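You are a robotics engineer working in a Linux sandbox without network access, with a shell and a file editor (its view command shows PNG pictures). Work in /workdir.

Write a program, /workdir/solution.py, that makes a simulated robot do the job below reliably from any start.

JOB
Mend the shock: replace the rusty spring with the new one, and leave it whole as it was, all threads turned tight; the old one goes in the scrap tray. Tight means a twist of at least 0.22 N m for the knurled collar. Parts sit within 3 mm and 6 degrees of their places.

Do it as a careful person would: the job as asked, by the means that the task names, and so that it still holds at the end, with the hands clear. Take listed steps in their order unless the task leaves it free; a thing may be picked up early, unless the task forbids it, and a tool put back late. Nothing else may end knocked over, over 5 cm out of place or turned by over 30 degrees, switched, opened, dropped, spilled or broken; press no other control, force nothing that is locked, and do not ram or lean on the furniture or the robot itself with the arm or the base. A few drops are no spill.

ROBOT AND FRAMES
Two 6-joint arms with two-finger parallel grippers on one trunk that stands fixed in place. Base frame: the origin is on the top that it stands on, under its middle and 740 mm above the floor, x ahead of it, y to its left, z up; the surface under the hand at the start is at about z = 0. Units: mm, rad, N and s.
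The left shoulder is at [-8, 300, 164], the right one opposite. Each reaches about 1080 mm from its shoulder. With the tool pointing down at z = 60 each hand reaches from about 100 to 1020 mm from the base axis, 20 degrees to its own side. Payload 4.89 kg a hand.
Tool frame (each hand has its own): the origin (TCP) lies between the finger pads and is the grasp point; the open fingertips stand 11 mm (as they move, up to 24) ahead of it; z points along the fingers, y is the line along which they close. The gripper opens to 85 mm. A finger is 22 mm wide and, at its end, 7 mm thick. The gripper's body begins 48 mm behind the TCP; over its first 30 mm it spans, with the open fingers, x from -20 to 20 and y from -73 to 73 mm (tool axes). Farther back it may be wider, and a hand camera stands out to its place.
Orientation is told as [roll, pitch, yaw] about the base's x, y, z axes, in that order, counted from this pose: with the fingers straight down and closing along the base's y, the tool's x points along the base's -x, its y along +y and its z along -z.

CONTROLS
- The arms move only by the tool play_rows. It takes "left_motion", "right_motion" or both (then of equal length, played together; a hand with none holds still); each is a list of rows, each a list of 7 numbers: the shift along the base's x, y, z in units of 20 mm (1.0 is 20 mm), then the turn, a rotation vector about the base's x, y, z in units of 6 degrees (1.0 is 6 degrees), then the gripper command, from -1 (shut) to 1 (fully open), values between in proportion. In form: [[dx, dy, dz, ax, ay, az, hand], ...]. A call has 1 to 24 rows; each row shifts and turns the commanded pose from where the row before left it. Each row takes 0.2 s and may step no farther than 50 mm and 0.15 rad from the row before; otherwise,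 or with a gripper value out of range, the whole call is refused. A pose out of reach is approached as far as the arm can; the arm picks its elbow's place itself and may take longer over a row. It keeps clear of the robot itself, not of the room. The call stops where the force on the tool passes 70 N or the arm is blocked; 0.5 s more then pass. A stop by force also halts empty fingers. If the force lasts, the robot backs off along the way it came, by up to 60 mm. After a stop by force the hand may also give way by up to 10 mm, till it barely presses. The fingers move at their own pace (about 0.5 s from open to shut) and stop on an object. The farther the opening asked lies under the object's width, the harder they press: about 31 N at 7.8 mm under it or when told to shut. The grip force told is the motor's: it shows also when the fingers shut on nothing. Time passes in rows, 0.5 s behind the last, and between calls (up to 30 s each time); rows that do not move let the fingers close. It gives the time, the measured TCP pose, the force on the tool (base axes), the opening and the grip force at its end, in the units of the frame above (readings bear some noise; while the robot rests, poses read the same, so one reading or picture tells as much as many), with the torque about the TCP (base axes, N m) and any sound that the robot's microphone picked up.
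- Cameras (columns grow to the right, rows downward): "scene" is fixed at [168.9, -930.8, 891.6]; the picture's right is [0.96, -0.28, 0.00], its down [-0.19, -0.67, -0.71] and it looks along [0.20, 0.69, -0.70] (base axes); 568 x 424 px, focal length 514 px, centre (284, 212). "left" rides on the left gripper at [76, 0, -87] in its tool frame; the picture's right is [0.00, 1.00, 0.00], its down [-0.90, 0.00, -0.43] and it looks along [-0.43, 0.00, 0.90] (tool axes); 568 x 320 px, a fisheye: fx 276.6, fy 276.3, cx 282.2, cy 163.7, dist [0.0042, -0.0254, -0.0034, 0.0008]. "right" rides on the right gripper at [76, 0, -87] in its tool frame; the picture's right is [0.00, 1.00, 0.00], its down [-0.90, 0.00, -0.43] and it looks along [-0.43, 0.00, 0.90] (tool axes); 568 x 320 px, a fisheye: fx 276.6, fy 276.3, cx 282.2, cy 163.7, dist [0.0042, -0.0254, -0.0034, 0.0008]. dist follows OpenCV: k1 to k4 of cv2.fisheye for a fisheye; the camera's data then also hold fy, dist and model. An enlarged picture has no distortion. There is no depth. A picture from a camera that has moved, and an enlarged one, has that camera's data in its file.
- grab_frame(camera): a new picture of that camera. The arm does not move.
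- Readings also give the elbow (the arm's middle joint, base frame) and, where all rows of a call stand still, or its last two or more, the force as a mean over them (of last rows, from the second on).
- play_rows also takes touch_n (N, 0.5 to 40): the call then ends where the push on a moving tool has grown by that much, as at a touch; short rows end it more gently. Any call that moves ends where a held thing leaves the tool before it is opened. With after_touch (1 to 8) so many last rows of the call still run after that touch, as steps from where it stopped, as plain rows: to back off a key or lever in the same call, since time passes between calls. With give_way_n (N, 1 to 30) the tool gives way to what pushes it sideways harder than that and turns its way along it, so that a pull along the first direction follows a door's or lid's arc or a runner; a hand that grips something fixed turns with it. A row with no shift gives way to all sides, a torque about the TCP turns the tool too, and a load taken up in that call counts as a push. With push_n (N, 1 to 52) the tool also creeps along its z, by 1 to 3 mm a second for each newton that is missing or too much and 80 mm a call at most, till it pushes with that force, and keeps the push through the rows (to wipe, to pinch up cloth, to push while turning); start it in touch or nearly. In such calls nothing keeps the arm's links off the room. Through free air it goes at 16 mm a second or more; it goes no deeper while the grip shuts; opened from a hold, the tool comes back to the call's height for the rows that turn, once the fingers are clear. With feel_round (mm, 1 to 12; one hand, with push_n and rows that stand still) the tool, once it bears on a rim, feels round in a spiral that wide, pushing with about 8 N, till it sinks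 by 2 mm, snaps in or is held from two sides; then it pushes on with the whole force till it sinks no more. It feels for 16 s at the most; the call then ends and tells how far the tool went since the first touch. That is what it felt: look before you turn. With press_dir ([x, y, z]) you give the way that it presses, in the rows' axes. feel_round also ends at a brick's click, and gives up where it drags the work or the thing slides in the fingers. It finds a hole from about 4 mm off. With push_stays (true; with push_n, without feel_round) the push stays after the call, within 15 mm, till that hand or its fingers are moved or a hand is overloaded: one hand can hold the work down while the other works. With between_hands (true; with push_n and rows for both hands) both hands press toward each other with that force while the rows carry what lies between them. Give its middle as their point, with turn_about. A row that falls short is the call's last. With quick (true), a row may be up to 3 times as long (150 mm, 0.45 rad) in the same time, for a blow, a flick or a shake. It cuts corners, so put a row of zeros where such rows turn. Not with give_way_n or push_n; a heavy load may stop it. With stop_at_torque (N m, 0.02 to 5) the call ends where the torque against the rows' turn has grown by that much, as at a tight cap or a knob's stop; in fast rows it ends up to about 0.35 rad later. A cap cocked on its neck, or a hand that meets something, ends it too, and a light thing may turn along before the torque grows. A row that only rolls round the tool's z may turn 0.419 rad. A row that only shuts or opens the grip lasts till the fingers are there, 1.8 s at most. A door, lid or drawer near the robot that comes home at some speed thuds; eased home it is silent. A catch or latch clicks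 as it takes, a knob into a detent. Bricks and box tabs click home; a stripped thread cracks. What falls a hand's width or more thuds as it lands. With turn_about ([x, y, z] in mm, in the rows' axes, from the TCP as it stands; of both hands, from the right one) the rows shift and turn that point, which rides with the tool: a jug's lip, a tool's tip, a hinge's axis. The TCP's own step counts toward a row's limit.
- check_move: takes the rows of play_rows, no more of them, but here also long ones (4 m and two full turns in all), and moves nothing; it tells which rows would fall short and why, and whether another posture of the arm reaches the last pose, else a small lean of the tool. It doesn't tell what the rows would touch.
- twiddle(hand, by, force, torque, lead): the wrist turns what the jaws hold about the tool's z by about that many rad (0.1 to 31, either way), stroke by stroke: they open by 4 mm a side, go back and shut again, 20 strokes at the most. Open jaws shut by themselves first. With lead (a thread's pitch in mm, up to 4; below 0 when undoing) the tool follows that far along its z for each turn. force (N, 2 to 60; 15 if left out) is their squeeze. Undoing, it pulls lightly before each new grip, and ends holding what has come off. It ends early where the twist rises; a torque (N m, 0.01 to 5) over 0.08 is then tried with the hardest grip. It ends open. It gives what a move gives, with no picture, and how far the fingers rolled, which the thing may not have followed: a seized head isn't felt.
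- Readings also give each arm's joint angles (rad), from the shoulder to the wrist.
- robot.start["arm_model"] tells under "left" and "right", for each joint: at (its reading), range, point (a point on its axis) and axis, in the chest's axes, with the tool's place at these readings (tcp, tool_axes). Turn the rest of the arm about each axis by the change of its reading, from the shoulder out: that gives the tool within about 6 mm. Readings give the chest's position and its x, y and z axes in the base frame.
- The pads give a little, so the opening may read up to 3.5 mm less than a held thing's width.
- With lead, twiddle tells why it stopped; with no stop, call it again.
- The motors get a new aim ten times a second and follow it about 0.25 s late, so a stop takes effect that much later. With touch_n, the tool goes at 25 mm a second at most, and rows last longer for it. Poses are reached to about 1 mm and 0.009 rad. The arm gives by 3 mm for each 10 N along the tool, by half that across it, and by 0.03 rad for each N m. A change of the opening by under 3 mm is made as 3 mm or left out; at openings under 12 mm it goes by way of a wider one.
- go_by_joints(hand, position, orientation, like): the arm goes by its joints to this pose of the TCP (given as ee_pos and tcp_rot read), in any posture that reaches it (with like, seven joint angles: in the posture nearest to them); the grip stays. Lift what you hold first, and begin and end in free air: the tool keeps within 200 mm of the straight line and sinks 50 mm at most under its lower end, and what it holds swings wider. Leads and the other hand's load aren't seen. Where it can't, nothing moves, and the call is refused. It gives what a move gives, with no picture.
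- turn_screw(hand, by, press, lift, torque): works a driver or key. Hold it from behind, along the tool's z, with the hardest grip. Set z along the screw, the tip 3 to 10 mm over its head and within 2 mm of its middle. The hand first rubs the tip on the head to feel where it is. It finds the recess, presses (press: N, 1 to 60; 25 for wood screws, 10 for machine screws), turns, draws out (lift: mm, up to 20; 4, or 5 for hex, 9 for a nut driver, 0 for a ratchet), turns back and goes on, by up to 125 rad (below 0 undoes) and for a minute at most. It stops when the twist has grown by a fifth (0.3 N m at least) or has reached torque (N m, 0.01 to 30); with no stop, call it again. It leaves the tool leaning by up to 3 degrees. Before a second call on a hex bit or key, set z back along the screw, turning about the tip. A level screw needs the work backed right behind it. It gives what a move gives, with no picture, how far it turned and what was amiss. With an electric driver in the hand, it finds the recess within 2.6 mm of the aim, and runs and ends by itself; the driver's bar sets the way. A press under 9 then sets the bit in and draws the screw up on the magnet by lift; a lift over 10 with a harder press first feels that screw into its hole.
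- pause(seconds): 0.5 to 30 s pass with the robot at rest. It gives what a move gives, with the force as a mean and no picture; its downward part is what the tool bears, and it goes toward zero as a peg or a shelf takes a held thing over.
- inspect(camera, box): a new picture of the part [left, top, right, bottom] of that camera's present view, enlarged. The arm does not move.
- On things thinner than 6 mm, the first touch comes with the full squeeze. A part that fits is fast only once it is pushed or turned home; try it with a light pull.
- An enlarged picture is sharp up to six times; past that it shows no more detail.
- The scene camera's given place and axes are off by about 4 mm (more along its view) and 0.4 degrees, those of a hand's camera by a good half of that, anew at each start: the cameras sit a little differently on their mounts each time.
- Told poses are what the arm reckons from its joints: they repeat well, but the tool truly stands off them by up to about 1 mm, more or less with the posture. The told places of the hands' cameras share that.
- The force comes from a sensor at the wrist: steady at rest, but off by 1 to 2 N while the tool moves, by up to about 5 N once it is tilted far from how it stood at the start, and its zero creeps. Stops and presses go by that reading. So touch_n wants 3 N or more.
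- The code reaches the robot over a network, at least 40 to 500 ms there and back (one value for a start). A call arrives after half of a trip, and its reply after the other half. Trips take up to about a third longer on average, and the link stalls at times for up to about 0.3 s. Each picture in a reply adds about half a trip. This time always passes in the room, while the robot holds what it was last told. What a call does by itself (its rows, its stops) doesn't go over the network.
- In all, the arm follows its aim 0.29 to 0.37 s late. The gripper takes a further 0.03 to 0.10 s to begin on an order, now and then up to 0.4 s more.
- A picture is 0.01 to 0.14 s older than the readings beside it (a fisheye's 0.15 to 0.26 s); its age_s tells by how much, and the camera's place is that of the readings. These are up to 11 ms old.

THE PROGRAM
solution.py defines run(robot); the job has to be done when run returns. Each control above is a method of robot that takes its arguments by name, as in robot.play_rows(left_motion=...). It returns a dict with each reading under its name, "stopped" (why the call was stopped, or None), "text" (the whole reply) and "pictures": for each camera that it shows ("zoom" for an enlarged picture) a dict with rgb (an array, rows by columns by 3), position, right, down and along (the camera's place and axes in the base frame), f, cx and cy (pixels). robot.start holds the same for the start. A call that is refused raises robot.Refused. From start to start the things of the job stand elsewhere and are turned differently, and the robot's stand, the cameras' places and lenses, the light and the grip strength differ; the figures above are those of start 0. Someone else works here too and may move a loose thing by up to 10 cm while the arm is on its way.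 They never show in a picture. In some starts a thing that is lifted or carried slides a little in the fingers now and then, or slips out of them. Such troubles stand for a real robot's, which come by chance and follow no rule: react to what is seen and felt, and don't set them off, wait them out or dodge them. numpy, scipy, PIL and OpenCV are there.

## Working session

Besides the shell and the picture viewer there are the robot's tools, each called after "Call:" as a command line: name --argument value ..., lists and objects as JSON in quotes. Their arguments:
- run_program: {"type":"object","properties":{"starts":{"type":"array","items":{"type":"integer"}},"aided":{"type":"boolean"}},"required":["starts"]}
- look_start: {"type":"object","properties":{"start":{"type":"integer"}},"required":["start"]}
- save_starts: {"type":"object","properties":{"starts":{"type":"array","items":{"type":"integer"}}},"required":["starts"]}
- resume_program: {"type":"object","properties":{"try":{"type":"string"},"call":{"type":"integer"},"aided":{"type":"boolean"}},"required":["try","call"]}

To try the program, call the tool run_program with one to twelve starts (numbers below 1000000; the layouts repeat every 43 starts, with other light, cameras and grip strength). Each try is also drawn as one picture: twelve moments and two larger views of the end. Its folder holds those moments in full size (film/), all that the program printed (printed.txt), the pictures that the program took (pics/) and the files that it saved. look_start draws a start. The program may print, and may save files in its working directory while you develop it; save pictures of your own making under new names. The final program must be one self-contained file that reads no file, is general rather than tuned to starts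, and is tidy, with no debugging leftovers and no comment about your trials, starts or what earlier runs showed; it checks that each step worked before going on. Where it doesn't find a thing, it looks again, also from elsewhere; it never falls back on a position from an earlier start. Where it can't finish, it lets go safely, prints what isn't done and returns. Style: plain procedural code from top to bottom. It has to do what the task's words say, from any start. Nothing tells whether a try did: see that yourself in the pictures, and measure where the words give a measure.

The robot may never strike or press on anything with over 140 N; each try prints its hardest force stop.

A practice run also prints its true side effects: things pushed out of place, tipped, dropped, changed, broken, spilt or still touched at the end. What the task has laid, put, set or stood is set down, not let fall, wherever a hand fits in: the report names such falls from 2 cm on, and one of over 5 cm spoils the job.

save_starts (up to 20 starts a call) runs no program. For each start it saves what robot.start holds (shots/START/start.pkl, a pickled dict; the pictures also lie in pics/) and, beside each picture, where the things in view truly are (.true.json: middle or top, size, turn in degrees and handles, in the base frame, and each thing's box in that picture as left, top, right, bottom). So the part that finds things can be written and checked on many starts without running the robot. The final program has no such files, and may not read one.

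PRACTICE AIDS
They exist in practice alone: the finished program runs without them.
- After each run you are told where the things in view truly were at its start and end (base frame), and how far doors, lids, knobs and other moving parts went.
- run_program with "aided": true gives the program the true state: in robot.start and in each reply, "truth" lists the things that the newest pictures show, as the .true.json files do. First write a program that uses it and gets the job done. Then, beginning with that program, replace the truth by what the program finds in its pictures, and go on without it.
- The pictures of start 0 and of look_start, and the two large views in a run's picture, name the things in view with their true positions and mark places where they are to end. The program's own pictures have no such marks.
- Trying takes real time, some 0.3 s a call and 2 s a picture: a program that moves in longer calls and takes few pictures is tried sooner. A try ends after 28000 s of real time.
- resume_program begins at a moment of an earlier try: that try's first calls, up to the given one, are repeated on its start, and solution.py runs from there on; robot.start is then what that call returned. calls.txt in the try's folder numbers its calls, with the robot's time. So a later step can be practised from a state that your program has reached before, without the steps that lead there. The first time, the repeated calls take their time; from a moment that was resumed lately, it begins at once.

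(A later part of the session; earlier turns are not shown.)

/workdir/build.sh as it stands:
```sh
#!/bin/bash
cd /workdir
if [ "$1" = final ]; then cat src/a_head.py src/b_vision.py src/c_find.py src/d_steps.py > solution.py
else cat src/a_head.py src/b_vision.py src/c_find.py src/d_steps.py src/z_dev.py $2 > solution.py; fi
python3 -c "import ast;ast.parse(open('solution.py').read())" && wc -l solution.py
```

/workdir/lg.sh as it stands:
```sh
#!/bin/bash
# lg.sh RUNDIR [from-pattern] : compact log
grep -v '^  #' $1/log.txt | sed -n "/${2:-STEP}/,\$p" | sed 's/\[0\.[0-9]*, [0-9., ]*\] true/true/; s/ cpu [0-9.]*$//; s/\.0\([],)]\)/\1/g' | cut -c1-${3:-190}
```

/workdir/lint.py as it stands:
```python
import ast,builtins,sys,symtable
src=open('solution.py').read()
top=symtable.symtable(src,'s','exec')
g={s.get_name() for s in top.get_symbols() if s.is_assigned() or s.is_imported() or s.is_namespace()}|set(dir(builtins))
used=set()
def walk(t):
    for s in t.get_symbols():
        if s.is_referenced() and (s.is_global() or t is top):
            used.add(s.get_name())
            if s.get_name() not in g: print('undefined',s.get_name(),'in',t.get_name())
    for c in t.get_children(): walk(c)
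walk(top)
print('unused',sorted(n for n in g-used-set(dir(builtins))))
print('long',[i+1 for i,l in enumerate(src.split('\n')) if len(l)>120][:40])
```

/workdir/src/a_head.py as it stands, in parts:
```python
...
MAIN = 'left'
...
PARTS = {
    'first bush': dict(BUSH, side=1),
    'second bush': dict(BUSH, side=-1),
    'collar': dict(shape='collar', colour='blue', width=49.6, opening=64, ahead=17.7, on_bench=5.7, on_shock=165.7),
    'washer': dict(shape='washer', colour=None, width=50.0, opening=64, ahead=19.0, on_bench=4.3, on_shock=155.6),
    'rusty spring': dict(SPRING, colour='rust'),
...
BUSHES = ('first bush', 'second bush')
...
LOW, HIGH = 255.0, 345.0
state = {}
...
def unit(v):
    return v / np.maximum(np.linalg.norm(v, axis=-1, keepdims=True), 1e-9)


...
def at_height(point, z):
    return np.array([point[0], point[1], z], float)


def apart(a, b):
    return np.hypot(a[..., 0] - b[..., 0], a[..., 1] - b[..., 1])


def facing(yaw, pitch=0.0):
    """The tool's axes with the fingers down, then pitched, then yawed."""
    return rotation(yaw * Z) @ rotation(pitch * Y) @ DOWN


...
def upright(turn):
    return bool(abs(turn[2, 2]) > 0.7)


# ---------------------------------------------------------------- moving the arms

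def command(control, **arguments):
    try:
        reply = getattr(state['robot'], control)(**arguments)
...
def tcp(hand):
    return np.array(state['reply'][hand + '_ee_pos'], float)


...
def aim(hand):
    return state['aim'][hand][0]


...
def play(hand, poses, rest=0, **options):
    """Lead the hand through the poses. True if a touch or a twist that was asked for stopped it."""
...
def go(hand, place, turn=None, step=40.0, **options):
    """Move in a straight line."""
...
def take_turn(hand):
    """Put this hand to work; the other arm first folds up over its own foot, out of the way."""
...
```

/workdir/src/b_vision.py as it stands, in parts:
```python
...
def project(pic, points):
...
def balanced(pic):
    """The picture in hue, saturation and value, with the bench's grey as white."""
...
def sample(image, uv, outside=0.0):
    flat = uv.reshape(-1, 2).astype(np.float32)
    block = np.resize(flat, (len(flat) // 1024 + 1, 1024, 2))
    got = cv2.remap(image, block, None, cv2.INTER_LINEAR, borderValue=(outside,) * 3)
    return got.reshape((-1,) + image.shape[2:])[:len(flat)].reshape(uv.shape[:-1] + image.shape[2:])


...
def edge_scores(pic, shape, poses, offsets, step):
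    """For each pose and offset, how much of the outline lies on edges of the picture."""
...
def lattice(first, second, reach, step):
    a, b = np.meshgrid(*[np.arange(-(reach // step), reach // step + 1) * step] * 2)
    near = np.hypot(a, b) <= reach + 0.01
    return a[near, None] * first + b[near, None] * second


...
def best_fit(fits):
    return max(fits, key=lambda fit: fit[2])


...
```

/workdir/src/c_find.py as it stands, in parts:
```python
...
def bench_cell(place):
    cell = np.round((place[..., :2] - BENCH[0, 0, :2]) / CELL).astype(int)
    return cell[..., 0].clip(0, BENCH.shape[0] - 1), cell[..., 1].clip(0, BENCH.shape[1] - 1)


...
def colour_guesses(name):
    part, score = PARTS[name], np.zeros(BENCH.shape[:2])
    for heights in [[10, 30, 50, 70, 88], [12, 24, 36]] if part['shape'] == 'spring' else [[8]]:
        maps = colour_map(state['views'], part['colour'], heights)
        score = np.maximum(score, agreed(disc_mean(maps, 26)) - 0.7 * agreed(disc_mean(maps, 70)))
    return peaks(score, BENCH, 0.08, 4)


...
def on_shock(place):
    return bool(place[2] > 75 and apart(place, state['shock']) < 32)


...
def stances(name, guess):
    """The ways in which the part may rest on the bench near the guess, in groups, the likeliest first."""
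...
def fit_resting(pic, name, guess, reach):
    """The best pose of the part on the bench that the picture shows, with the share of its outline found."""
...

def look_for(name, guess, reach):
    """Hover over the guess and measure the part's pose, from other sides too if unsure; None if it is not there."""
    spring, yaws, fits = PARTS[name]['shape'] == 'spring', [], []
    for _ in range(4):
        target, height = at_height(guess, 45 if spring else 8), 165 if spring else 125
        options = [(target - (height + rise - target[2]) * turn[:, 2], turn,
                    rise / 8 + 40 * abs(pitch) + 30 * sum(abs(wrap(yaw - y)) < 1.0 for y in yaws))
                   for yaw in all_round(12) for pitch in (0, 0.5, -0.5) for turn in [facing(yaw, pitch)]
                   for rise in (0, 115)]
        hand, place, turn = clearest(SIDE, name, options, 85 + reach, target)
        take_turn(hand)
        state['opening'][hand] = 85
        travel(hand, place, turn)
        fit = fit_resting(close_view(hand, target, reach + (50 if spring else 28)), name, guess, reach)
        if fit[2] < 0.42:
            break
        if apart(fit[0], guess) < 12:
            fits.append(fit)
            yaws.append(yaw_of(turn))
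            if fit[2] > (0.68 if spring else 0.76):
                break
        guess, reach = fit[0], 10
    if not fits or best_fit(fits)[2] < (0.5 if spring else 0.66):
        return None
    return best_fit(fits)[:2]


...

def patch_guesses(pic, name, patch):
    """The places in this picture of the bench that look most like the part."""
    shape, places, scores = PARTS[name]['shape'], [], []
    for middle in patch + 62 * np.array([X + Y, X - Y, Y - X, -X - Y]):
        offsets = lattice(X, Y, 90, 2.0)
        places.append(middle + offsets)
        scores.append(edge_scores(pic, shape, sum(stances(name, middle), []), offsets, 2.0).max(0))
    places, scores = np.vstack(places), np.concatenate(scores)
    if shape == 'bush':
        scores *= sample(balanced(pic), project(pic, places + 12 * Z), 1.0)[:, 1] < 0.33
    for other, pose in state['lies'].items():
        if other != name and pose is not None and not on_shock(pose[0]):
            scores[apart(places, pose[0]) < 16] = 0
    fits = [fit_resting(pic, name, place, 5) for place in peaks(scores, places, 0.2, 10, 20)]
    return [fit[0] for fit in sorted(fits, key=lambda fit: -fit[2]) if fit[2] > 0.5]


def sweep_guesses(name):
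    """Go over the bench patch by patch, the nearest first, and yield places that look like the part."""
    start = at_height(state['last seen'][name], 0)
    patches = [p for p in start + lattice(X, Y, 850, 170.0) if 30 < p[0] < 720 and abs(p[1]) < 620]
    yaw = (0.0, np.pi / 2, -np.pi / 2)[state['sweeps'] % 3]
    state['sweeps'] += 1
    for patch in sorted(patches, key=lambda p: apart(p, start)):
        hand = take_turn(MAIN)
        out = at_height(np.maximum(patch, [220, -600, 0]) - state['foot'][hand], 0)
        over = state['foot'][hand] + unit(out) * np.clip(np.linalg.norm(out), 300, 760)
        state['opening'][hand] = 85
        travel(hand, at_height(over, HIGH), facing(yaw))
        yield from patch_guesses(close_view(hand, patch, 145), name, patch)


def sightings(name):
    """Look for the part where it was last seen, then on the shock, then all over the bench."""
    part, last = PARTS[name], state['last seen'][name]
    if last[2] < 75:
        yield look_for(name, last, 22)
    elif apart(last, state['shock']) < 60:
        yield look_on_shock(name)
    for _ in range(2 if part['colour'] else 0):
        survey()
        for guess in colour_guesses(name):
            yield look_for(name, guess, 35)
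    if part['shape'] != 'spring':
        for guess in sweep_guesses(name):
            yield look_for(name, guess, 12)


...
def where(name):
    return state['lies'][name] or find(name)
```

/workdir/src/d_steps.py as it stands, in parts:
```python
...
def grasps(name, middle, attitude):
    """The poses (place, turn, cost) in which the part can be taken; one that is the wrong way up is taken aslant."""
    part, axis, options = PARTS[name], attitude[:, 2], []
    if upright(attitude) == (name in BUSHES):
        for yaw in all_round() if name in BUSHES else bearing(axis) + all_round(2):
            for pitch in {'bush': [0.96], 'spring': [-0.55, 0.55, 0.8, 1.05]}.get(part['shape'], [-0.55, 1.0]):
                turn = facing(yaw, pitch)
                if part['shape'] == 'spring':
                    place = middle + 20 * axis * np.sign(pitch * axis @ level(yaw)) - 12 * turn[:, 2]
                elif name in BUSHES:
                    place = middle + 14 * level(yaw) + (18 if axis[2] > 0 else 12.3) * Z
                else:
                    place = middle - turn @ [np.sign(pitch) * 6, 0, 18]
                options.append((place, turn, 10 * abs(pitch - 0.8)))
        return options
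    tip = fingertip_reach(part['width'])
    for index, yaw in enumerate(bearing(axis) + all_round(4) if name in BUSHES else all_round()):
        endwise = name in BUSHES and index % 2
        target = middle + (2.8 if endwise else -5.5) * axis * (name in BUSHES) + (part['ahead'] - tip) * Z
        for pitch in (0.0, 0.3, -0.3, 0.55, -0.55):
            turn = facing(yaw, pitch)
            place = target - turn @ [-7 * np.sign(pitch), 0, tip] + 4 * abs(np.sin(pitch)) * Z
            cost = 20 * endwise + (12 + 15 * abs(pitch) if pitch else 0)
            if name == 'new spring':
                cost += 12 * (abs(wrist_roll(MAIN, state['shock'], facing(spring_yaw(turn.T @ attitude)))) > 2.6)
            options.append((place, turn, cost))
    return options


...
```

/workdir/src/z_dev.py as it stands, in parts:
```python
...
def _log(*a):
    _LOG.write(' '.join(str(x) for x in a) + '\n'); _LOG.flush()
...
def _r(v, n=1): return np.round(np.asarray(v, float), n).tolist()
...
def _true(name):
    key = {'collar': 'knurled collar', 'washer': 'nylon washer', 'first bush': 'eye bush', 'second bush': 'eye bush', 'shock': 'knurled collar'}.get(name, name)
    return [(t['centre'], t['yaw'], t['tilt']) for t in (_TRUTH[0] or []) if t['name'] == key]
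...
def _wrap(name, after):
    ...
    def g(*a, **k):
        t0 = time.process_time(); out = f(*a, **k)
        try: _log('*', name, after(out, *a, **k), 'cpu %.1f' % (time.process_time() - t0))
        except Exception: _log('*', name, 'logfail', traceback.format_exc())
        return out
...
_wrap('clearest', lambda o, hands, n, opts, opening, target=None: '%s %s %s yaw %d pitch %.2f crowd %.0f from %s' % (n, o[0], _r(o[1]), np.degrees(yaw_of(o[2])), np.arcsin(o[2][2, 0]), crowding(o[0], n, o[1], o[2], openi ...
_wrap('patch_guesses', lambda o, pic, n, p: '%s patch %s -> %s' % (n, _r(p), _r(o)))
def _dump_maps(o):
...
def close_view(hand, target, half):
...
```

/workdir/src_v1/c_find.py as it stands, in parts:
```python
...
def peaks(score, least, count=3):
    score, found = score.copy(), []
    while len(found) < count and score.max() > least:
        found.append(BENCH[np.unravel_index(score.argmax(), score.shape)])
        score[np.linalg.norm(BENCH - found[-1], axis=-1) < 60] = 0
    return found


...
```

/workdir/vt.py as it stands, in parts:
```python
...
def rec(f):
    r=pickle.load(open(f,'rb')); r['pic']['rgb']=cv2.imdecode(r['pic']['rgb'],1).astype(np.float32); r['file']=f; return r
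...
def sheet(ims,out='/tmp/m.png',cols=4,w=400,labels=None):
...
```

View /tmp/m.png

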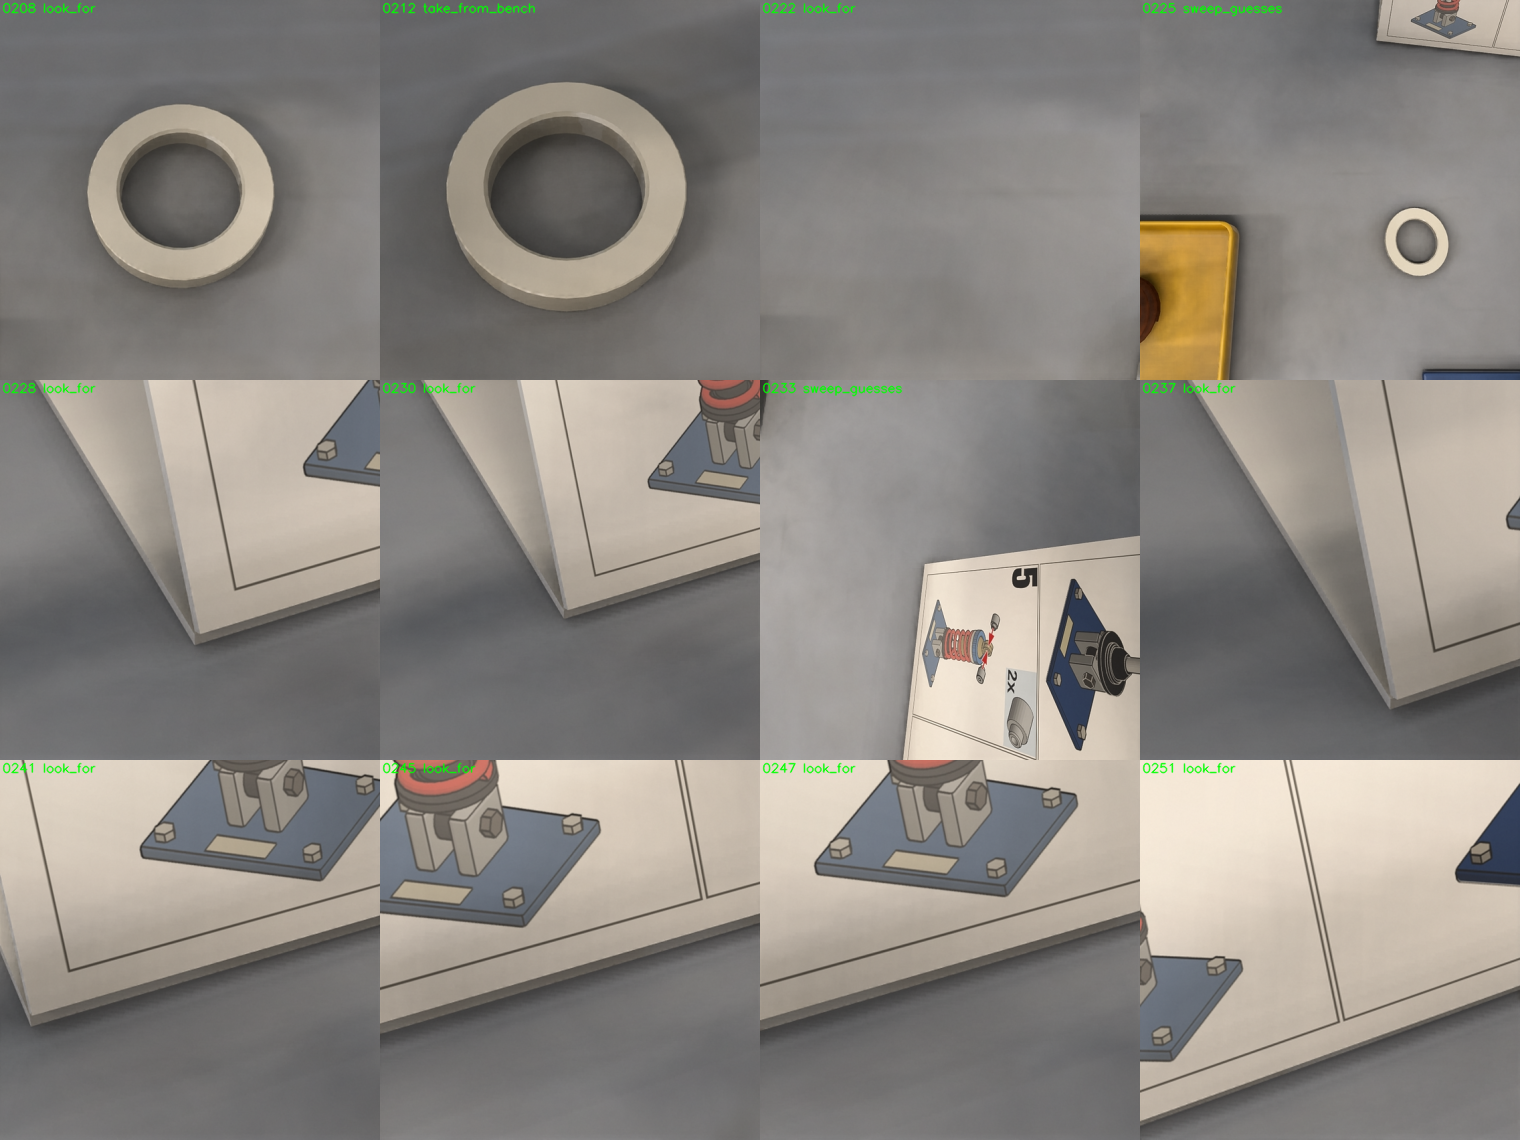

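```bash
cd /workdir && python3 - <<'EOF'
c=open('src/c_find.py').read()
c=c.replace('''def look_for(name, guess, reach):
    """Hover over the guess and measure the part's pose, from other sides too if unsure; None if it is not there."""
    spring, yaws, fits = PARTS[name]['shape'] == 'spring', [], []
    for _ in range(4):
''','''def look_for(name, guess, reach, needed=1):
    """Hover over the guess and measure the part's pose from as many sides as needed; None if it is not there."""
    spring, yaws, fits = PARTS[name]['shape'] == 'spring', [], []
    for _ in range(3 + needed):
''')
c=c.replace('''            if fit[2] > (0.68 if spring else 0.76):
                break
        guess, reach = fit[0], 10
    if not fits or best_fit(fits)[2] < (0.5 if spring else 0.66):
        return None
    return best_fit(fits)[:2]
''','''            if sum(share > (0.68 if spring else 0.76) for _, _, share in fits) == needed:
                break
        guess, reach = fit[0], 10
    if sum(share > (0.5 if spring else 0.66) for _, _, share in fits) < needed:
        return None
    return best_fit(fits)[:2]
''')
old=c[c.index("def patch_guesses("):c.index("def sightings(")]
new='''def patch_guesses(pic, name, patch):
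    """The places in this picture of the bench that look most like the part, with whether it rests there as usual."""
    shape, places, scores = PARTS[name]['shape'], [], []
    for middle in patch + 62 * np.array([X + Y, X - Y, Y - X, -X - Y]):
        offsets = lattice(X, Y, 90, 2.0)
        places.append(middle + offsets)
        usual, unusual = (edge_scores(pic, shape, poses, offsets, 2.0).max(0) for poses in stances(name, middle))
        scores.append(np.maximum(usual, 0.85 * unusual))
    places, scores = np.vstack(places), np.concatenate(scores) 
    scores *= np.where(state['open'][bench_cell(places)] > 0, 1.0, 0.6)
    if shape == 'bush':
        scores *= sample(balanced(pic), project(pic, places + 12 * Z), 1.0)[:, 1] < 0.33
    for other, pose in state['lies'].items():
        if other != name and pose is not None and not on_shock(pose[0]):
            scores[apart(places, pose[0]) < 16] = 0
    fits = [fit_resting(pic, name, place, 5) for place in peaks(scores, places, 0.2, 10, 20)]
    return [fit for fit in sorted(fits, key=lambda fit: -fit[2]) if fit[2] > 0.5]


def sweep_guesses(name):
    """Go over the bench patch by patch, the nearest first, and yield places that look like the part.

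    Weak likenesses, and those that lie in what the bench held from the start, come last.
    """
    start, doubtful = at_height(state['last seen'][name], 0), []
    patches = [p for p in start + lattice(X, Y, 850, 170.0) if 30 < p[0] < 720 and abs(p[1]) < 620]
    yaw = (0.0, np.pi / 2, -np.pi / 2)[state['sweeps'] % 3]
    state['sweeps'] += 1
    for patch in sorted(patches, key=lambda p: apart(p, start)):
        hand = take_turn(MAIN)
        out = at_height(np.maximum(patch, [220, -600, 0]) - state['foot'][hand], 0)
        over = state['foot'][hand] + unit(out) * np.clip(np.linalg.norm(out), 300, 760)
        state['opening'][hand] = 85
        travel(hand, at_height(over, HIGH), facing(yaw))
        for place, turn, share in patch_guesses(close_view(hand, patch, 145), name, patch):
            if state['open'][bench_cell(place)] > 0 and share > (0.5 if right_way_up(name, turn) else 0.7):
                yield place
            else:
                doubtful.append((share + 0.2 * right_way_up(name, turn), place))
    yield from (place for _, place in sorted(doubtful, key=lambda guess: -guess[0])[:6])


'''.replace("np.concatenate(scores) \n","np.concatenate(scores)\n").replace(", with whether it rests there as usual.",".").replace("The places in this picture of the bench that look most like the part","The fits of the part to this picture of the bench, the best first")
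c=c.replace(old,new)
c=c.replace("yield look_for(name, guess, 12)","yield look_for(name, guess, 12, needed=2)")
open('src/c_find.py','w').write(c)
h=open('src/a_head.py').read()
h=h.replace('''    return bool(abs(turn[2, 2]) > 0.7)
''','''    return bool(abs(turn[2, 2]) > 0.7)


def right_way_up(name, turn):
    """Whether the part's axis points as it does on the shock: level for a bush, upright for the others."""
    return upright(turn) != (name in BUSHES)
''')
open('src/a_head.py','w').write(h)
d=open('src/d_steps.py').read()
d=d.replace("    if upright(attitude) == (name in BUSHES):\n","    if not right_way_up(name, attitude):\n")
open('src/d_steps.py','w').write(d)
z=open('src/z_dev.py').read()
z=z.replace("'%s patch %s -> %s' % (n, _r(p), _r(o)))","'%s patch %s -> %s true %s' % (n, _r(p), [(_r(f[0], 0), round(f[1][2, 2], 1), round(f[2], 2)) for f in o], _true(n)))")
z=z.replace("""        try: _log('*', name""","""        if name == 'fit_resting' and sys._getframe(1).f_code.co_name != 'look_for': return out
        try: _log('*', name""")
open('src/z_dev.py','w').write(z)
EOF
cat > src/x_drop.py <<'EOF'


# dev only: open the fingers in mid carry now and then, to exercise the recovery code
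import random
_travel = travel
_RNG = [None]; _DROPPED = {}
def travel(hand, place, turn):
    name = state['held'][hand]
    if _RNG[0] is None: _RNG[0] = random.Random(int(abs(state['robot'].start['left_ee_pos'][0]) * 10) + SEED)
    if name and name in DROP_NAMES and _DROPPED.get(name, 0) < 1 and sum(_DROPPED.values()) < MAX_DROPS and apart(aim(hand), place) > 40 and _RNG[0].random() < DROP_P:
        _DROPPED[name] = _DROPPED.get(name, 0) + 1
        t = _RNG[0].uniform(0.0, 1.0)
        h = max(aim(hand)[2], HIGH if 'spring' in name else LOW)
        go(hand, at_height(aim(hand), h))
        go(hand, at_height(aim(hand) + t * (place - aim(hand)), h))
        _log('!!! FORCED DROP', name, _r(tcp(hand)))
        state['opening'][hand] = PARTS[name]['width'] + 12
        play(hand, [state['aim'][hand]])
        state['opening'][hand] = 0
        play(hand, [state['aim'][hand]])
    return _travel(hand, place, turn)
SEED = 1; DROP_P = 0.4; MAX_DROPS = 3
DROP_NAMES = ('first bush', 'second bush', 'collar', 'washer')
EOF
./build.sh dev src/x_drop.py; python3 lint.py; ./lg.sh runs/023_start6 'STEP screw' 200 | sed '/STEP push/q' | head -30
```

```text
1627 solution.py
unused []
long [1540, 1541, 1542, 1546, 1567, 1568, 1570, 1574, 1575, 1584, 1586, 1591, 1597, 1614]
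STEP screw the collar tight call 229 t 467.5
* clearest collar left [550.8, 263.9, 125] yaw 0 pitch 0.00 crowd 0 from look_for
* fit_resting look_for collar [549.2, 264.3, 5.7] ax [0, 0, 1] ph 0 0.88 [0.88] true [([550, 264, 6], 72, 0)]
* clearest collar left [549.2, 264.3, 23.4] yaw 0 pitch 0.00 crowd 0 from take_from_bench
* precheck [1.9, 0.5, 0] [0.04]
PRINT Trying to screw the collar tight: the collar is no longer where it was.
* clearest collar left [549.2, 264.3, 125] yaw 0 pitch 0.00 crowd 0 from look_for
* fit_resting look_for collar [549.2, 264.3, 5.7] ax [0, 0, 1] ph 0 0.00 true [([615, 264, 6], 70, 0)]
* colour_guesses collar [[352, 112, 0], [620, -188, 0], [612, 264, 0], [376, 168, 0]]
* clearest collar left [352, 112, 240] yaw 59 pitch 0.00 crowd 0 from look_for
* fit_resting look_for collar [330.4, 93.3, 24.9] ax [0.002, 0.991, 0.134] ph 89 0.45 true [([615, 264, 6], 70, 0)]
* clearest collar left [330.4, 93.3, 125] yaw 59 pitch 0.00 crowd 7 from look_for
* fit_resting look_for collar [328.8, 92.6, 24.8] ax [-0.007, 1, 0] ph 90 0.26 true [([615, 264, 6], 70, 0)]
* clearest collar left [508.8, -188, 211.6] yaw 0 pitch -0.50 crowd 0 from look_for
* fit_resting look_for collar [617.4, -158.1, 24.8] ax [-0.199, 0.98, 0] ph 101 0.46 true [([615, 264, 6], 70, 0)]
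* clearest collar left [506.2, -158.1, 211.6] yaw 0 pitch -0.50 crowd 0 from look_for
* fit_resting look_for collar [617.4, -157.2, 24.8] ax [0.119, 0.993, 0] ph 83 0.16 true [([615, 264, 6], 70, 0)]
* clearest collar left [612, 264, 125] yaw -30 pitch 0.00 crowd 0 from look_for
* fit_resting look_for collar [614, 264.6, 5.7] ax [0, 0, 1] ph 0 0.85 [0.85] true [([615, 264, 6], 70, 0)]
* clearest collar left [614, 264.6, 23.4] yaw 0 pitch 0.00 crowd 0 from take_from_bench
* precheck [-0.2, 0.2, 0] [0.94]
* check_hold collar inhand [-1.3, 0, 17.8] ax [-0.003, -0.003, -1] ph -179 world [347.4, 152.5, 221.9] [0.86] true [([348, 152, 222], -157, 0)]
* look_on_shock collar [349.5, 150.2, 165.6] ax [0, 0, 1] ph 0 [0.87] true [([350, 150, 166], -174, 0)]
STEP push in the first bush call 340 t 705.3
```

```bash
cd /workdir && python3 - <<'EOF'
c=open('src/c_find.py').read()
c=c.replace('''        for guess in colour_guesses(name):
            yield look_for(name, guess, 35)
''','''        for guess in sorted(colour_guesses(name), key=lambda guess: apart(guess, last) > 130):
            yield look_for(name, guess, 35, needed=1 if part['shape'] == 'spring' else 2)
''')
open('src/c_find.py','w').write(c)
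EOF
./build.sh dev src/x_drop.py
```

```text
1627 solution.py
```

Call:
run_program --starts '[2,3,5,7,9,10]' --aided true

```text
start 2: the program ran to its end; ended at 1053 s after 575 calls; force stops 6, the hardest at 92 N; side effects: none; picture: runs/024_start2/film.png
truly, at the start (base frame, mm): new spring middle [371.0, -132.0, 48.0], turned 128.0 degrees; nylon washer middle [350.0, 50.0, 155.0], turned -90.0 degrees; knurled collar middle [350.0, 50.0, 166.0], turned -90.0 degrees; eye bush middle [350.0, 61.0, 195.0], turned 90.0 degrees; eye bush middle [350.0, 39.0, 195.0], turned 90.0 degrees; rusty spring middle [350.0, 50.0, 104.0], turned -90.0 degrees; shock scrap top [430.0, 330.0, 4.0], turned -90.0 degrees; leaflet middle [721.0, -206.0, 133.0], turned -74.0 degrees; scrap tray middle [430.0, 330.0, 18.0], turned -90.0 degrees; wooden mallet middle [790.0, 550.0, 30.0], turned -82.0 degrees
truly, at the end (base frame, mm): new spring middle [349.0, 50.0, 104.0], turned -88.0 degrees; nylon washer middle [350.0, 50.0, 155.0], turned -90.0 degrees; knurled collar middle [350.0, 50.0, 166.0], turned -162.0 degrees; eye bush middle [272.0, -52.0, 11.0], turned 93.0 degrees; eye bush middle [234.0, 353.0, 11.0], turned 107.0 degrees; rusty spring middle [433.0, 333.0, 52.0], turned -90.0 degrees
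Trying to pull out the first bush: the first bush slipped out of the fingers.
Trying to pull out the second bush: the second bush slipped out of the fingers.
Trying to push in the first bush: the left hand was stopped: stopped in row 1 (left hand): the force on the tool passed its limit at 92 N (the readings are from after the stop); the commanded pose is now the measured one.
Trying to push in the first bush: the left hand was stopped: stopped in row 10 (left hand): the force on the tool passed its limit at 70 N (the readings are from after the stop); the commanded pose is now the measured one.
While making safe: the left hand was stopped: stopped in row 3 (left hand): the held thing left the tool; the commanded pose is now the measured one.
Trying to push in the first bush: the right hand was stopped: stopped in row 1 (right hand): the force on the tool passed its limit at 92 N (the readings are from after the stop); the commanded pose is now the measured one.
Trying to push in the first bush: the left hand was stopped: stopped in row 8 (left hand): the force on the tool passed its limit at 70 N (the readings are from after the stop); the commanded pose is now the measured one.
Trying to push in the first bush: the left hand was stopped: stopped in row 10 (left hand): the force on the tool passed its limit at 70 N (the readings are from after the stop); the commanded pose is now the measured one.
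Trying to push in the first bush: the left hand was stopped: stopped in row 10 (left hand): the force on the tool passed its limit at 80 N (the readings are from after the stop); the commanded pose is now the measured one.
Not done: push in the first bush; push in the second bush; squeeze the bushes home; see that the rusty spring is still in the tray.

start 3: the program ran to its end; ended at 1416 s after 675 calls; force stops 1, the hardest at 86 N; side effects: none; picture: runs/024_start3/film.png
truly, at the start (base frame, mm): new spring middle [266.0, -205.0, 48.0], turned -119.0 degrees; nylon washer middle [250.0, -50.0, 155.0], turned -90.0 degrees; knurled collar middle [250.0, -50.0, 166.0], turned -90.0 degrees; eye bush middle [250.0, -39.0, 195.0], turned 90.0 degrees; eye bush middle [250.0, -61.0, 195.0], turned 90.0 degrees; rusty spring middle [250.0, -50.0, 104.0], turned -90.0 degrees; shock scrap top [330.0, 230.0, 4.0], turned -90.0 degrees; leaflet middle [643.0, -266.0, 133.0], turned -79.0 degrees; scrap tray middle [330.0, 230.0, 18.0], turned -90.0 degrees
truly, at the end (base frame, mm): new spring middle [250.0, -50.0, 104.0], turned -93.0 degrees; nylon washer middle [250.0, -50.0, 155.0], turned -90.0 degrees; knurled collar middle [250.0, -50.0, 166.0], turned -49.0 degrees; eye bush middle [250.0, -39.0, 195.0], turned 0.0 degrees; eye bush middle [250.0, -61.0, 195.0], turned 180.0 degrees; rusty spring middle [329.0, 231.0, 52.0], turned -105.0 degrees; shock scrap top [330.0, 230.0, 4.0], turned -90.0 degrees; scrap tray middle [330.0, 230.0, 18.0], turned -90.0 degrees
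Trying to pull out the second bush: the second bush slipped out of the fingers.
Trying to take off the collar: the collar slipped out of the fingers.
Trying to push in the first bush: the first bush slipped out of the fingers.
Trying to push in the first bush: the left hand fell short of its aim.
Trying to push in the first bush: the left hand was stopped: stopped in row 10 (left hand): the force on the tool passed its limit at 86 N (the readings are from after the stop); the commanded pose is now the measured one.
The shock is mended and the rusty spring is in the scrap tray.

start 5: the program ran to its end; ended at 1102 s after 515 calls; force stops 0; side effects: none; picture: runs/024_start5/film.png
truly, at the start (base frame, mm): new spring middle [492.0, -147.0, 48.0], turned -57.0 degrees; nylon washer middle [350.0, -50.0, 155.0], turned -90.0 degrees; knurled collar middle [350.0, -50.0, 166.0], turned -90.0 degrees; eye bush middle [350.0, -39.0, 195.0], turned 90.0 degrees; eye bush middle [350.0, -61.0, 195.0], turned 90.0 degrees; rusty spring middle [350.0, -50.0, 104.0], turned -90.0 degrees; shock scrap top [430.0, 230.0, 4.0], turned -90.0 degrees; leaflet middle [671.0, -200.0, 133.0], turned -94.0 degrees; scrap tray middle [430.0, 230.0, 18.0], turned -90.0 degrees
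truly, at the end (base frame, mm): new spring middle [351.0, -50.0, 104.0], turned -88.0 degrees; nylon washer middle [350.0, -50.0, 155.0], turned -119.0 degrees; knurled collar middle [350.0, -50.0, 166.0], turned -101.0 degrees; eye bush middle [350.0, -39.0, 195.0], turned 0.0 degrees; eye bush middle [350.0, -61.0, 195.0], turned 180.0 degrees; rusty spring middle [432.0, 230.0, 52.0], turned -105.0 degrees; shock scrap top [430.0, 230.0, 4.0], turned -90.0 degrees
Trying to lift off the washer: the washer slipped out of the fingers.
Trying to screw the collar tight: the collar slipped out of the fingers.
The shock is mended and the rusty spring is in the scrap tray.

start 7: the program ran to its end; ended at 2085 s after 871 calls; force stops 2, the hardest at 87 N; side effects: shock bush on the floor; picture: runs/024_start7/film.png
truly, at the start (base frame, mm): new spring middle [365.0, -274.0, 48.0], turned 94.0 degrees; nylon washer middle [350.0, -50.0, 155.0], turned -90.0 degrees; knurled collar middle [350.0, -50.0, 166.0], turned -90.0 degrees; eye bush middle [350.0, -39.0, 195.0], turned 90.0 degrees; eye bush middle [350.0, -61.0, 195.0], turned 90.0 degrees; rusty spring middle [350.0, -50.0, 104.0], turned -90.0 degrees; shock scrap top [430.0, 230.0, 4.0], turned -90.0 degrees; leaflet middle [677.0, -260.0, 133.0], turned -70.0 degrees; scrap tray middle [430.0, 230.0, 18.0], turned -90.0 degrees
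truly, at the end (base frame, mm): new spring middle [350.0, -49.0, 104.0], turned -90.0 degrees; nylon washer middle [350.0, -49.0, 156.0], turned 101.0 degrees; knurled collar middle [350.0, -50.0, 166.0], turned -139.0 degrees; eye bush middle [-2961.0, -525.0, -730.0], turned 171.0 degrees; eye bush middle [460.0, 51.0, 10.0], turned -10.0 degrees; rusty spring middle [432.0, 230.0, 52.0], turned -105.0 degrees; shock scrap top [430.0, 230.0, 4.0], turned -90.0 degrees; leaflet middle [677.0, -260.0, 133.0], turned -70.0 degrees
Trying to pull out the second bush: the second bush slipped out of the fingers.
Trying to lift off the washer: the washer slipped out of the fingers.
Trying to push in the first bush: the fingers missed the first bush.
Trying to push in the first bush: the first bush slipped out of the fingers.
Trying to push in the first bush: the left hand fell short of its aim.
Trying to push in the first bush: the left hand was stopped: stopped in row 10 (left hand): the force on the tool passed its limit at 87 N (the readings are from after the stop); the commanded pose is now the measured one.
Trying to push in the first bush: the left hand was stopped: stopped in row 11 (left hand): the force on the tool passed its limit at 70 N (the readings are from after the stop); the commanded pose is now the measured one.
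Trying to push in the first bush: the left hand fell short of its aim.
Not done: push in the first bush; push in the second bush; squeeze the bushes home; see that the rusty spring is still in the tray.
Trying to take the hands clear: the left hand fell short of its aim.
Trying to take the hands clear: the left hand fell short of its aim.
Trying to take the hands clear: the left hand fell short of its aim.
Trying to take the hands clear: the left hand fell short of its aim.
Trying to take the hands clear: the left hand fell short of its aim.
Trying to take the hands clear: the left hand fell short of its aim.

start 9: the program ran to its end; ended at 1059 s after 593 calls; force stops 0; side effects: none; picture: runs/024_start9/film.png
truly, at the start (base frame, mm): new spring middle [436.0, -142.0, 48.0], turned 2.0 degrees; nylon washer middle [350.0, 50.0, 155.0], turned -90.0 degrees; knurled collar middle [350.0, 50.0, 166.0], turned -90.0 degrees; eye bush middle [350.0, 61.0, 195.0], turned 90.0 degrees; eye bush middle [350.0, 39.0, 195.0], turned 90.0 degrees; rusty spring middle [350.0, 50.0, 104.0], turned -90.0 degrees; shock scrap top [430.0, 330.0, 4.0], turned -90.0 degrees; scrap tray middle [430.0, 330.0, 18.0], turned -90.0 degrees; wooden mallet middle [790.0, 550.0, 30.0], turned -82.0 degrees
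truly, at the end (base frame, mm): new spring middle [350.0, 49.0, 104.0], turned -90.0 degrees; nylon washer middle [350.0, 50.0, 155.0], turned -106.0 degrees; knurled collar middle [350.0, 50.0, 166.0], turned -95.0 degrees; eye bush middle [350.0, 61.0, 195.0], turned 0.0 degrees; eye bush middle [350.0, 39.0, 195.0], turned 0.0 degrees; rusty spring middle [433.0, 328.0, 52.0], turned -90.0 degrees; shock scrap top [430.0, 330.0, 4.0], turned -90.0 degrees
Trying to fit the new spring: the new spring slipped out of the fingers.
Trying to fit the washer: the washer slipped out of the fingers.
Trying to push in the second bush: the second bush slipped out of the fingers.
The shock is mended and the rusty spring is in the scrap tray.

start 10: the program ran to its end; ended at 1385 s after 723 calls; force stops 3, the hardest at 79 N; side effects: none; picture: runs/024_start10/film.png
truly, at the start (base frame, mm): new spring middle [476.0, -164.0, 48.0], turned -67.0 degrees; nylon washer middle [350.0, -50.0, 155.0], turned -90.0 degrees; knurled collar middle [350.0, -50.0, 166.0], turned -90.0 degrees; eye bush middle [350.0, -39.0, 195.0], turned 90.0 degrees; eye bush middle [350.0, -61.0, 195.0], turned 90.0 degrees; rusty spring middle [350.0, -50.0, 104.0], turned -90.0 degrees; shock scrap top [430.0, 230.0, 4.0], turned -90.0 degrees; leaflet middle [722.0, -266.0, 133.0], turned -98.0 degrees; scrap tray middle [430.0, 230.0, 18.0], turned -90.0 degrees
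truly, at the end (base frame, mm): new spring middle [351.0, -50.0, 104.0], turned -90.0 degrees; nylon washer middle [350.0, -50.0, 155.0], turned 68.0 degrees; knurled collar middle [350.0, -50.0, 166.0], turned -156.0 degrees; eye bush middle [314.0, -39.0, 18.0], turned 179.0 degrees; eye bush middle [471.0, 44.0, 10.0], turned -120.0 degrees; rusty spring middle [432.0, 230.0, 52.0], turned -105.0 degrees; shock scrap top [430.0, 230.0, 4.0], turned -90.0 degrees
Trying to pull out the first bush: the first bush slipped out of the fingers.
Trying to take off the collar: the collar slipped out of the fingers.
Trying to fit the washer: the washer slipped out of the fingers.
Trying to fit the washer: the left hand fell short of its aim.
Trying to fit the washer: the washer could not be taken the right way up.
Trying to push in the first bush: the left hand was stopped: stopped in row 1 (left hand): the force on the tool passed its limit at 77 N (the readings are from after the stop); the commanded pose is now the measured one.
Trying to push in the first bush: the fingers met something on their way down.
Trying to push in the first bush: the fingers met something on their way down.
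Trying to push in the first bush: the right hand was stopped: stopped in row 10 (right hand): the force on the tool passed its limit at 79 N (the readings are from after the stop); the commanded pose is now the measured one.
Trying to push in the first bush: the fingers met something on their way down.
Trying to push in the first bush: the left hand was stopped: stopped in row 10 (left hand): the force on the tool passed its limit at 70 N (the readings are from after the stop); the commanded pose is now the measured one.
Not done: push in the first bush; push in the second bush; squeeze the bushes home; see that the rusty spring is still in the tray.
```

```bash
cd /workdir && sed -n '/STEP push in the first/,$p' runs/024_start2/log.txt | sed 's/\[0\.[0-9]*, [0-9., ]*\] true/true/; s/ cpu [0-9.]*$//; s/\.0\([],)]\)/\1/g; s/(the readings are from.*//' | cut -c1-220 | head -64
```

```text
STEP push in the first bush call 346 t 633.6
* clearest first bush left [315.3, 52.4, 240] yaw -30 pitch 0.00 crowd 0 from look_for
  #347 635.5 l [314.6, 52.9, 254.7] [0.002, 0.002, -0.527] F [0, 0, 0.5] Tz -0.03 w 85.1 0.0 
  #348 636.4 l [315, 53, 240.3] [0.002, 0, -0.525] F [-0.3, -0.1, 0.8] Tz -0.03 w 85.1 0.1 
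  #349 inspect left
* fit_resting look_for first bush [315.2, 39, 9] ax [0.981, 0.001, 0.196] ph -4 0.62 true [([272, -52, 11], 93, 180), ([234, 353, 11], 107, 180)]
* clearest first bush left [315.2, 39, 240] yaw -30 pitch 0.00 crowd 0 from look_for
  #350 638.1 l [315, 39.9, 240.3] [0.002, 0.002, -0.525] F [-0.1, 0.2, 0.3] Tz -0.04 w 85.1 0.1 
  #351 inspect left
* fit_resting look_for first bush [315.5, 38, 7.9] ax [0.981, 0.001, 0.193] ph 0 0.63 true [([272, -52, 11], 93, 180), ([234, 353, 11], 107, 180)]
* clearest first bush left [315.5, 38, 240] yaw 30 pitch 0.00 crowd 0 from look_for
  #352 639.6 l [314.3, 39.5, 255.1] [0.002, 0, -0.525] F [0, -0.2, 0.3] Tz -0.06 w 85.1 0.1 
  #353 641.0 l [315.3, 38.7, 255.3] [0.002, 0, 0.522] F [-0.8, 0.4, -0.2] Tz -0.04 w 85.1 0.1 
  #354 642.0 l [315, 38.9, 255.3] [0.002, 0, 0.52] F [-0.4, 0, -0.2] Tz -0.04 w 85.1 0.1 
  #355 642.9 l [315.3, 38.4, 239.8] [0.003, 0, 0.52] F [-0.4, 0, 0.6] Tz -0.02 w 85.1 0.0 
  #356 inspect left
* fit_resting look_for first bush [314.7, 39.5, 7.6] ax [0.983, -0.005, 0.185] ph 0 0.67 true [([272, -52, 11], 93, 180), ([234, 353, 11], 107, 180)]
* clearest first bush left [314.7, -16.6, 110.7] yaw 90 pitch -0.50 crowd 0 from look_for
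  #357 645.0 l [315.2, 38.7, 344.5] [0.002, 0, 0.52] F [-0.3, -0.5, 0.1] Tz -0.03 w 85.1 0.1 
  #358 648.3 l [313.8, -15.6, 344.7] [0, -0.501, 1.569] F [3.8, 2.7, 1.5] Tz 0.24 w 85.1 0.1 
  #359 651.1 l [313.6, -15.6, 110.8] [0, -0.501, 1.571] F [3.9, 2.5, 2.1] Tz 0.25 w 85.1 0.0 
  #360 inspect left
* fit_resting look_for first bush [314.8, 40.4, 9.3] ax [-1, -0.007, 0] ph -179 0.64 true [([272, -52, 11], 93, 180), ([234, 353, 11], 107, 180)]
* clearest first bush left [308.8, 39.5, 25.7] yaw 0 pitch -0.30 crowd 79 from take_from_bench
  #361 653.7 l [313.8, -15.7, 345.4] [0, -0.499, 1.569] F [3.9, 2.6, 1.2] Tz 0.23 w 35.9 0.0 
  #362 657.0 l [307.7, 40.3, 345.4] [0, -0.299, -0.011] F [-0.9, -0.5, -0.4] Tz -0.02 w 35.9 0.0 
  #363 660.0 l [307, 40.3, 81.8] [0, -0.299, -0.011] F [-0.6, 0.2, 0.1] Tz -0.03 w 35.9 0.1 
  #364 inspect left
* precheck [2.6, -1.3, 0] [0.38]
  #365 661.1 l [306.9, 40.4, 81.8] [0, -0.299, -0.011] F [-1, 0.4, -0.1] Tz -0.04 w 35.9 0.2 
  #366 662.1 l [307.9, 40, 79.1] [-0.002, -0.304, -0.009] F [-0.4, 0.9, 7.5] Tz -0.03 w 35.9 0.1 
  #367 663.1 l [309.1, 39.2, 78.2] [-0.011, -0.319, 0] F [-4.3, 9.5, 67.9] Tz 0.18 w 37.4 2.6 
  #368 663.9 l [308.8, 39.3, 78.5] [-0.009, -0.319, 0.002] F [-2.5, 0.6, 2.3] Tz 0.0 w 36.3 0.3 stopped in row 1 (left hand): the force on the tool passed its limit at 92 N 
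PRINT Trying to push in the first bush: the left hand was stopped: stopped in row 1 (left hand): the force on the tool passed its limit at 92 N 
  #369 666.4 l [308.8, 38.9, 254.5] [-0.011, -0.319, 0] F [-1.3, 0, -0.7] Tz -0.02 w 36.3 0.1 
* clearest first bush left [314.7, 39.5, 240] yaw -30 pitch 0.00 crowd 0 from look_for
  #370 667.9 l [309.1, 38.9, 344.2] [-0.011, -0.321, 0] F [-1.1, -0.4, -0.9] Tz -0.01 w 85.1 0.1 
  #371 670.2 l [315.5, 39.2, 344.6] [-0.006, 0, -0.52] F [-0.5, 0, 0] Tz -0.02 w 85.1 0.0 
  #372 671.9 l [315.3, 39.2, 238.9] [-0.004, 0, -0.529] F [-0.4, 0, 0.6] Tz -0.02 w 85.1 0.1 
  #373 inspect left
* fit_resting look_for first bush [315.7, 38.8, 8.1] ax [0.977, 0.007, 0.215] ph 0 0.62 true [([272, -52, 11], 93, 180), ([234, 353, 11], 107, 180)]
* clearest first bush left [315.7, 38.8, 240] yaw 30 pitch 0.00 crowd 0 from look_for
  #374 673.7 l [315.1, 39.3, 254.5] [-0.005, -0.002, -0.529] F [-0.2, 0.1, -0.1] Tz -0.05 w 85.1 0.0 
  #375 675.1 l [315.2, 39.3, 254.4] [-0.004, -0.002, 0.524] F [-0.3, 0.3, -0.2] Tz -0.04 w 85.1 0.1 
  #376 676.1 l [316.3, 38.9, 254.4] [-0.004, 0, 0.524] F [-0.5, 0, 0.1] Tz -0.03 w 85.1 0.1 
  #377 677.1 l [316.1, 38.8, 239.9] [-0.004, 0, 0.524] F [-0.4, 0, 0.5] Tz -0.02 w 85.1 0.0 
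  #378 inspect left
* fit_resting look_for first bush [315.1, 39.1, 7.6] ax [0.982, -0.004, 0.187] ph 0 0.67 true [([272, -52, 11], 93, 180), ([234, 353, 11], 107, 180)]
* clearest first bush left [315.1, -17, 110.7] yaw 90 pitch -0.50 crowd 0 from look_for
  #379 679.1 l [316, 38.9, 344.1] [-0.004, -0.002, 0.524] F [-0.3, 0.1, 0.2] Tz -0.06 w 85.1 0.0 
  #380 682.3 l [315.6, -17, 344.3] [-0.005, -0.499, 1.572] F [3.6, 3.2, 1.4] Tz 0.23 w 85.1 0.0 
  #381 685.1 l [315.7, -17.1, 110.4] [-0.005, -0.501, 1.572] F [3.8, 2.4, 1.9] Tz 0.24 w 85.1 0.0 
  #382 inspect left
* fit_resting look_for first bush [314.9, 40.7, 9.3] ax [-1, -0.005, 0] ph -179 0.63 true [([272, -52, 11], 93, 180), ([234, 353, 11], 107, 180)]
* clearest first bush left [314.9, 96.8, 110.7] yaw -90 pitch -0.50 crowd 9 from look_for
  #383 687.8 l [315.7, -16.5, 344.9] [-0.005, -0.497, 1.571] F [3.7, 3.2, 1.4] Tz 0.22 w 85.1 0.1 
  #384 693.1 l [315.3, 95.4, 344.7] [0.002, -0.503, -1.573] F [-4.6, -3.3, 0.1] Tz 0.28 w 85.1 0.2 
  #385 695.9 l [315.5, 95.7, 111.3] [-0.002, -0.503, -1.573] F [-4.5, -3, 0.9] Tz 0.26 w 85.1 0.0 
  #386 inspect left
* fit_resting look_for first bush [314.8, 45.8, 9.3] ax [-1, -0.003, 0] ph -179 0.70 true [([272, -52, 11], 93, 180), ([234, 353, 11], 107, 180)]
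* clearest first bush left [314.8, 45.8, 240] yaw -30 pitch 0.00 crowd 0 from look_for
  #387 698.5 l [315.6, 96.3, 345.9] [0, -0.501, -1.571] F [-4.5, -3.1, 0.2] Tz 0.25 w 85.1 0.0 
  #388 701.6 l [315.8, 45.4, 346] [0, -0.002, -0.527] F [-0.1, -0.1, 0.3] Tz -0.06 w 85.1 0.1 
  #389 703.4 l [315.8, 45.5, 240.5] [0, -0.002, -0.527] F [-0.1, 0.2, 0.5] Tz -0.02 w 85.1 0.1 
```

```bash
cd /workdir && cat > sv.py <<'EOF'
# sv.py RUN FROM TO [max] : sheet of recorded views
exec(open('vt.py').read())
run,a,b=sys.argv[1],int(sys.argv[2]),int(sys.argv[3]); mx=int(sys.argv[4]) if len(sys.argv)>4 else 12
ims=[];labs=[]
for f in sorted(glob.glob(run+'/view_*.pkl')):
    n=int(f[-8:-4])
    if a<=n<=b:
        r=rec(f); ims.append(r['pic']['rgb']); labs.append(f[-8:-4]+' '+r['caller'])
sheet(ims[:mx],cols=4,w=380,labels=labs)
EOF
./lg.sh runs/024_start2 'STEP pull out the first' 230 | sed '/STEP take off/q'; python3 sv.py runs/024_start2 40 365 12
```

```text
STEP pull out the first bush call 31 t 39.2
* check_hold first bush inhand [-5.8, -0, 18.7] ax [-1, -0.006, -0.02] ph -166 world [348.9, 83.4, 236.4] [0.92] true [([349, 82, 237], 28, 90), ([350, 39, 195], 90, 90)]
* clearest first bush left [204.1, 103.9, 28.1] yaw -45 pitch 0.02 crowd 0 from set_down
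!!! FORCED DROP first bush [262.4, 98.4, 254.9]
PRINT Trying to pull out the first bush: the first bush slipped out of the fingers.
* patch_guesses first bush patch [262.4, 98.3, 0] -> [([313, 58, 9], np.float64(0), 0.61), ([384, 102, 7], np.float64(-0), 0.53)] true [([272, -52, 11], 93, 180), ([350, 39, 195], 90, 90)]
* clearest first bush left [312.9, 57.8, 240] yaw -30 pitch 0.00 crowd 0 from look_for
* fit_resting look_for first bush [315.7, 60.4, 7.4] ax [0.977, 0.001, 0.215] ph 0 0.58 true [([272, -52, 11], 93, 180), ([350, 39, 195], 90, 90)]
* clearest first bush left [267.2, 32.4, 110.7] yaw 30 pitch -0.50 crowd 0 from look_for
* fit_resting look_for first bush [316.2, 50.5, 9.3] ax [-0.238, -0.971, 0] ph -103 0.44 true [([272, -52, 11], 93, 180), ([350, 39, 195], 90, 90)]
* clearest first bush left [316.2, 106.6, 110.7] yaw -90 pitch -0.50 crowd 1 from look_for
* fit_resting look_for first bush [315.2, 57.1, 9.3] ax [1, -0, 0] ph 0 0.66 true [([272, -52, 11], 93, 180), ([350, 39, 195], 90, 90)]
* clearest first bush left [315.2, 1, 110.7] yaw 90 pitch -0.50 crowd 8 from look_for
* fit_resting look_for first bush [315.3, 52.4, 9.3] ax [-1, 0.001, 0] ph 179 0.68 true [([272, -52, 11], 93, 180), ([350, 39, 195], 90, 90)]
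* clearest first bush left [204, 52.4, 211.6] yaw -180 pitch 0.50 crowd 0 from look_for
* fit_resting look_for first bush [311.9, 54.9, 9.3] ax [0.038, 0.999, 0] ph 87 0.51 true [([272, -52, 11], 93, 180), ([350, 39, 195], 90, 90)]
STEP pull out the second bush call 70 t 122.3
* check_hold second bush inhand [-6.6, 0, 17.7] ax [-1, 0.003, -0.018] ph 173 world [349.1, 16.1, 236.8] [0.97] true [([272, -52, 11], 93, 180), ([349, 19, 238], 177, 90)]
* clearest second bush left [230.6, 151.1, 27.1] yaw -30 pitch 0.02 crowd 0 from set_down
!!! FORCED DROP second bush [251.1, 125.2, 254.9]
PRINT Trying to pull out the second bush: the second bush slipped out of the fingers.
* patch_guesses second bush patch [251.6, 125.7, 0] -> [([313, 39, 13], np.float64(0.1), 0.64), ([313, 66, 11], np.float64(-0.1), 0.53)] true [([272, -52, 11], 93, 180), ([234, 353, 11], 107, 180)]
* clearest second bush left [313.1, 39.1, 240] yaw -30 pitch 0.00 crowd 0 from look_for
* fit_resting look_for second bush [315.7, 38.8, 7.5] ax [0.979, -0, 0.205] ph 0 0.64 true [([272, -52, 11], 93, 180), ([234, 353, 11], 107, 180)]
* clearest second bush left [315.7, 38.8, 240] yaw 30 pitch 0.00 crowd 0 from look_for
* fit_resting look_for second bush [314.9, 39.1, 7.6] ax [0.981, -0.003, 0.192] ph 0 0.67 true [([272, -52, 11], 93, 180), ([234, 353, 11], 107, 180)]
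* clearest second bush left [314.9, -17, 110.7] yaw 90 pitch -0.50 crowd 0 from look_for
* fit_resting look_for second bush [314.9, 41.3, 9.3] ax [-1, 0.006, 0] ph 179 0.64 true [([272, -52, 11], 93, 180), ([234, 353, 11], 107, 180)]
* clearest second bush left [314.9, 97.4, 110.7] yaw -90 pitch -0.50 crowd 8 from look_for
* fit_resting look_for second bush [315.1, 45.8, 9.3] ax [-1, -0, 0] ph -179 0.67 true [([272, -52, 11], 93, 180), ([234, 353, 11], 107, 180)]
* clearest second bush left [203.9, 45.8, 211.6] yaw -180 pitch 0.50 crowd 0 from look_for
* fit_resting look_for second bush [314.2, 37.7, 7.6] ax [0.961, 0.001, 0.278] ph 0 0.68 true [([272, -52, 11], 93, 180), ([234, 353, 11], 107, 180)]
STEP take off the collar call 112 t 205.3
```

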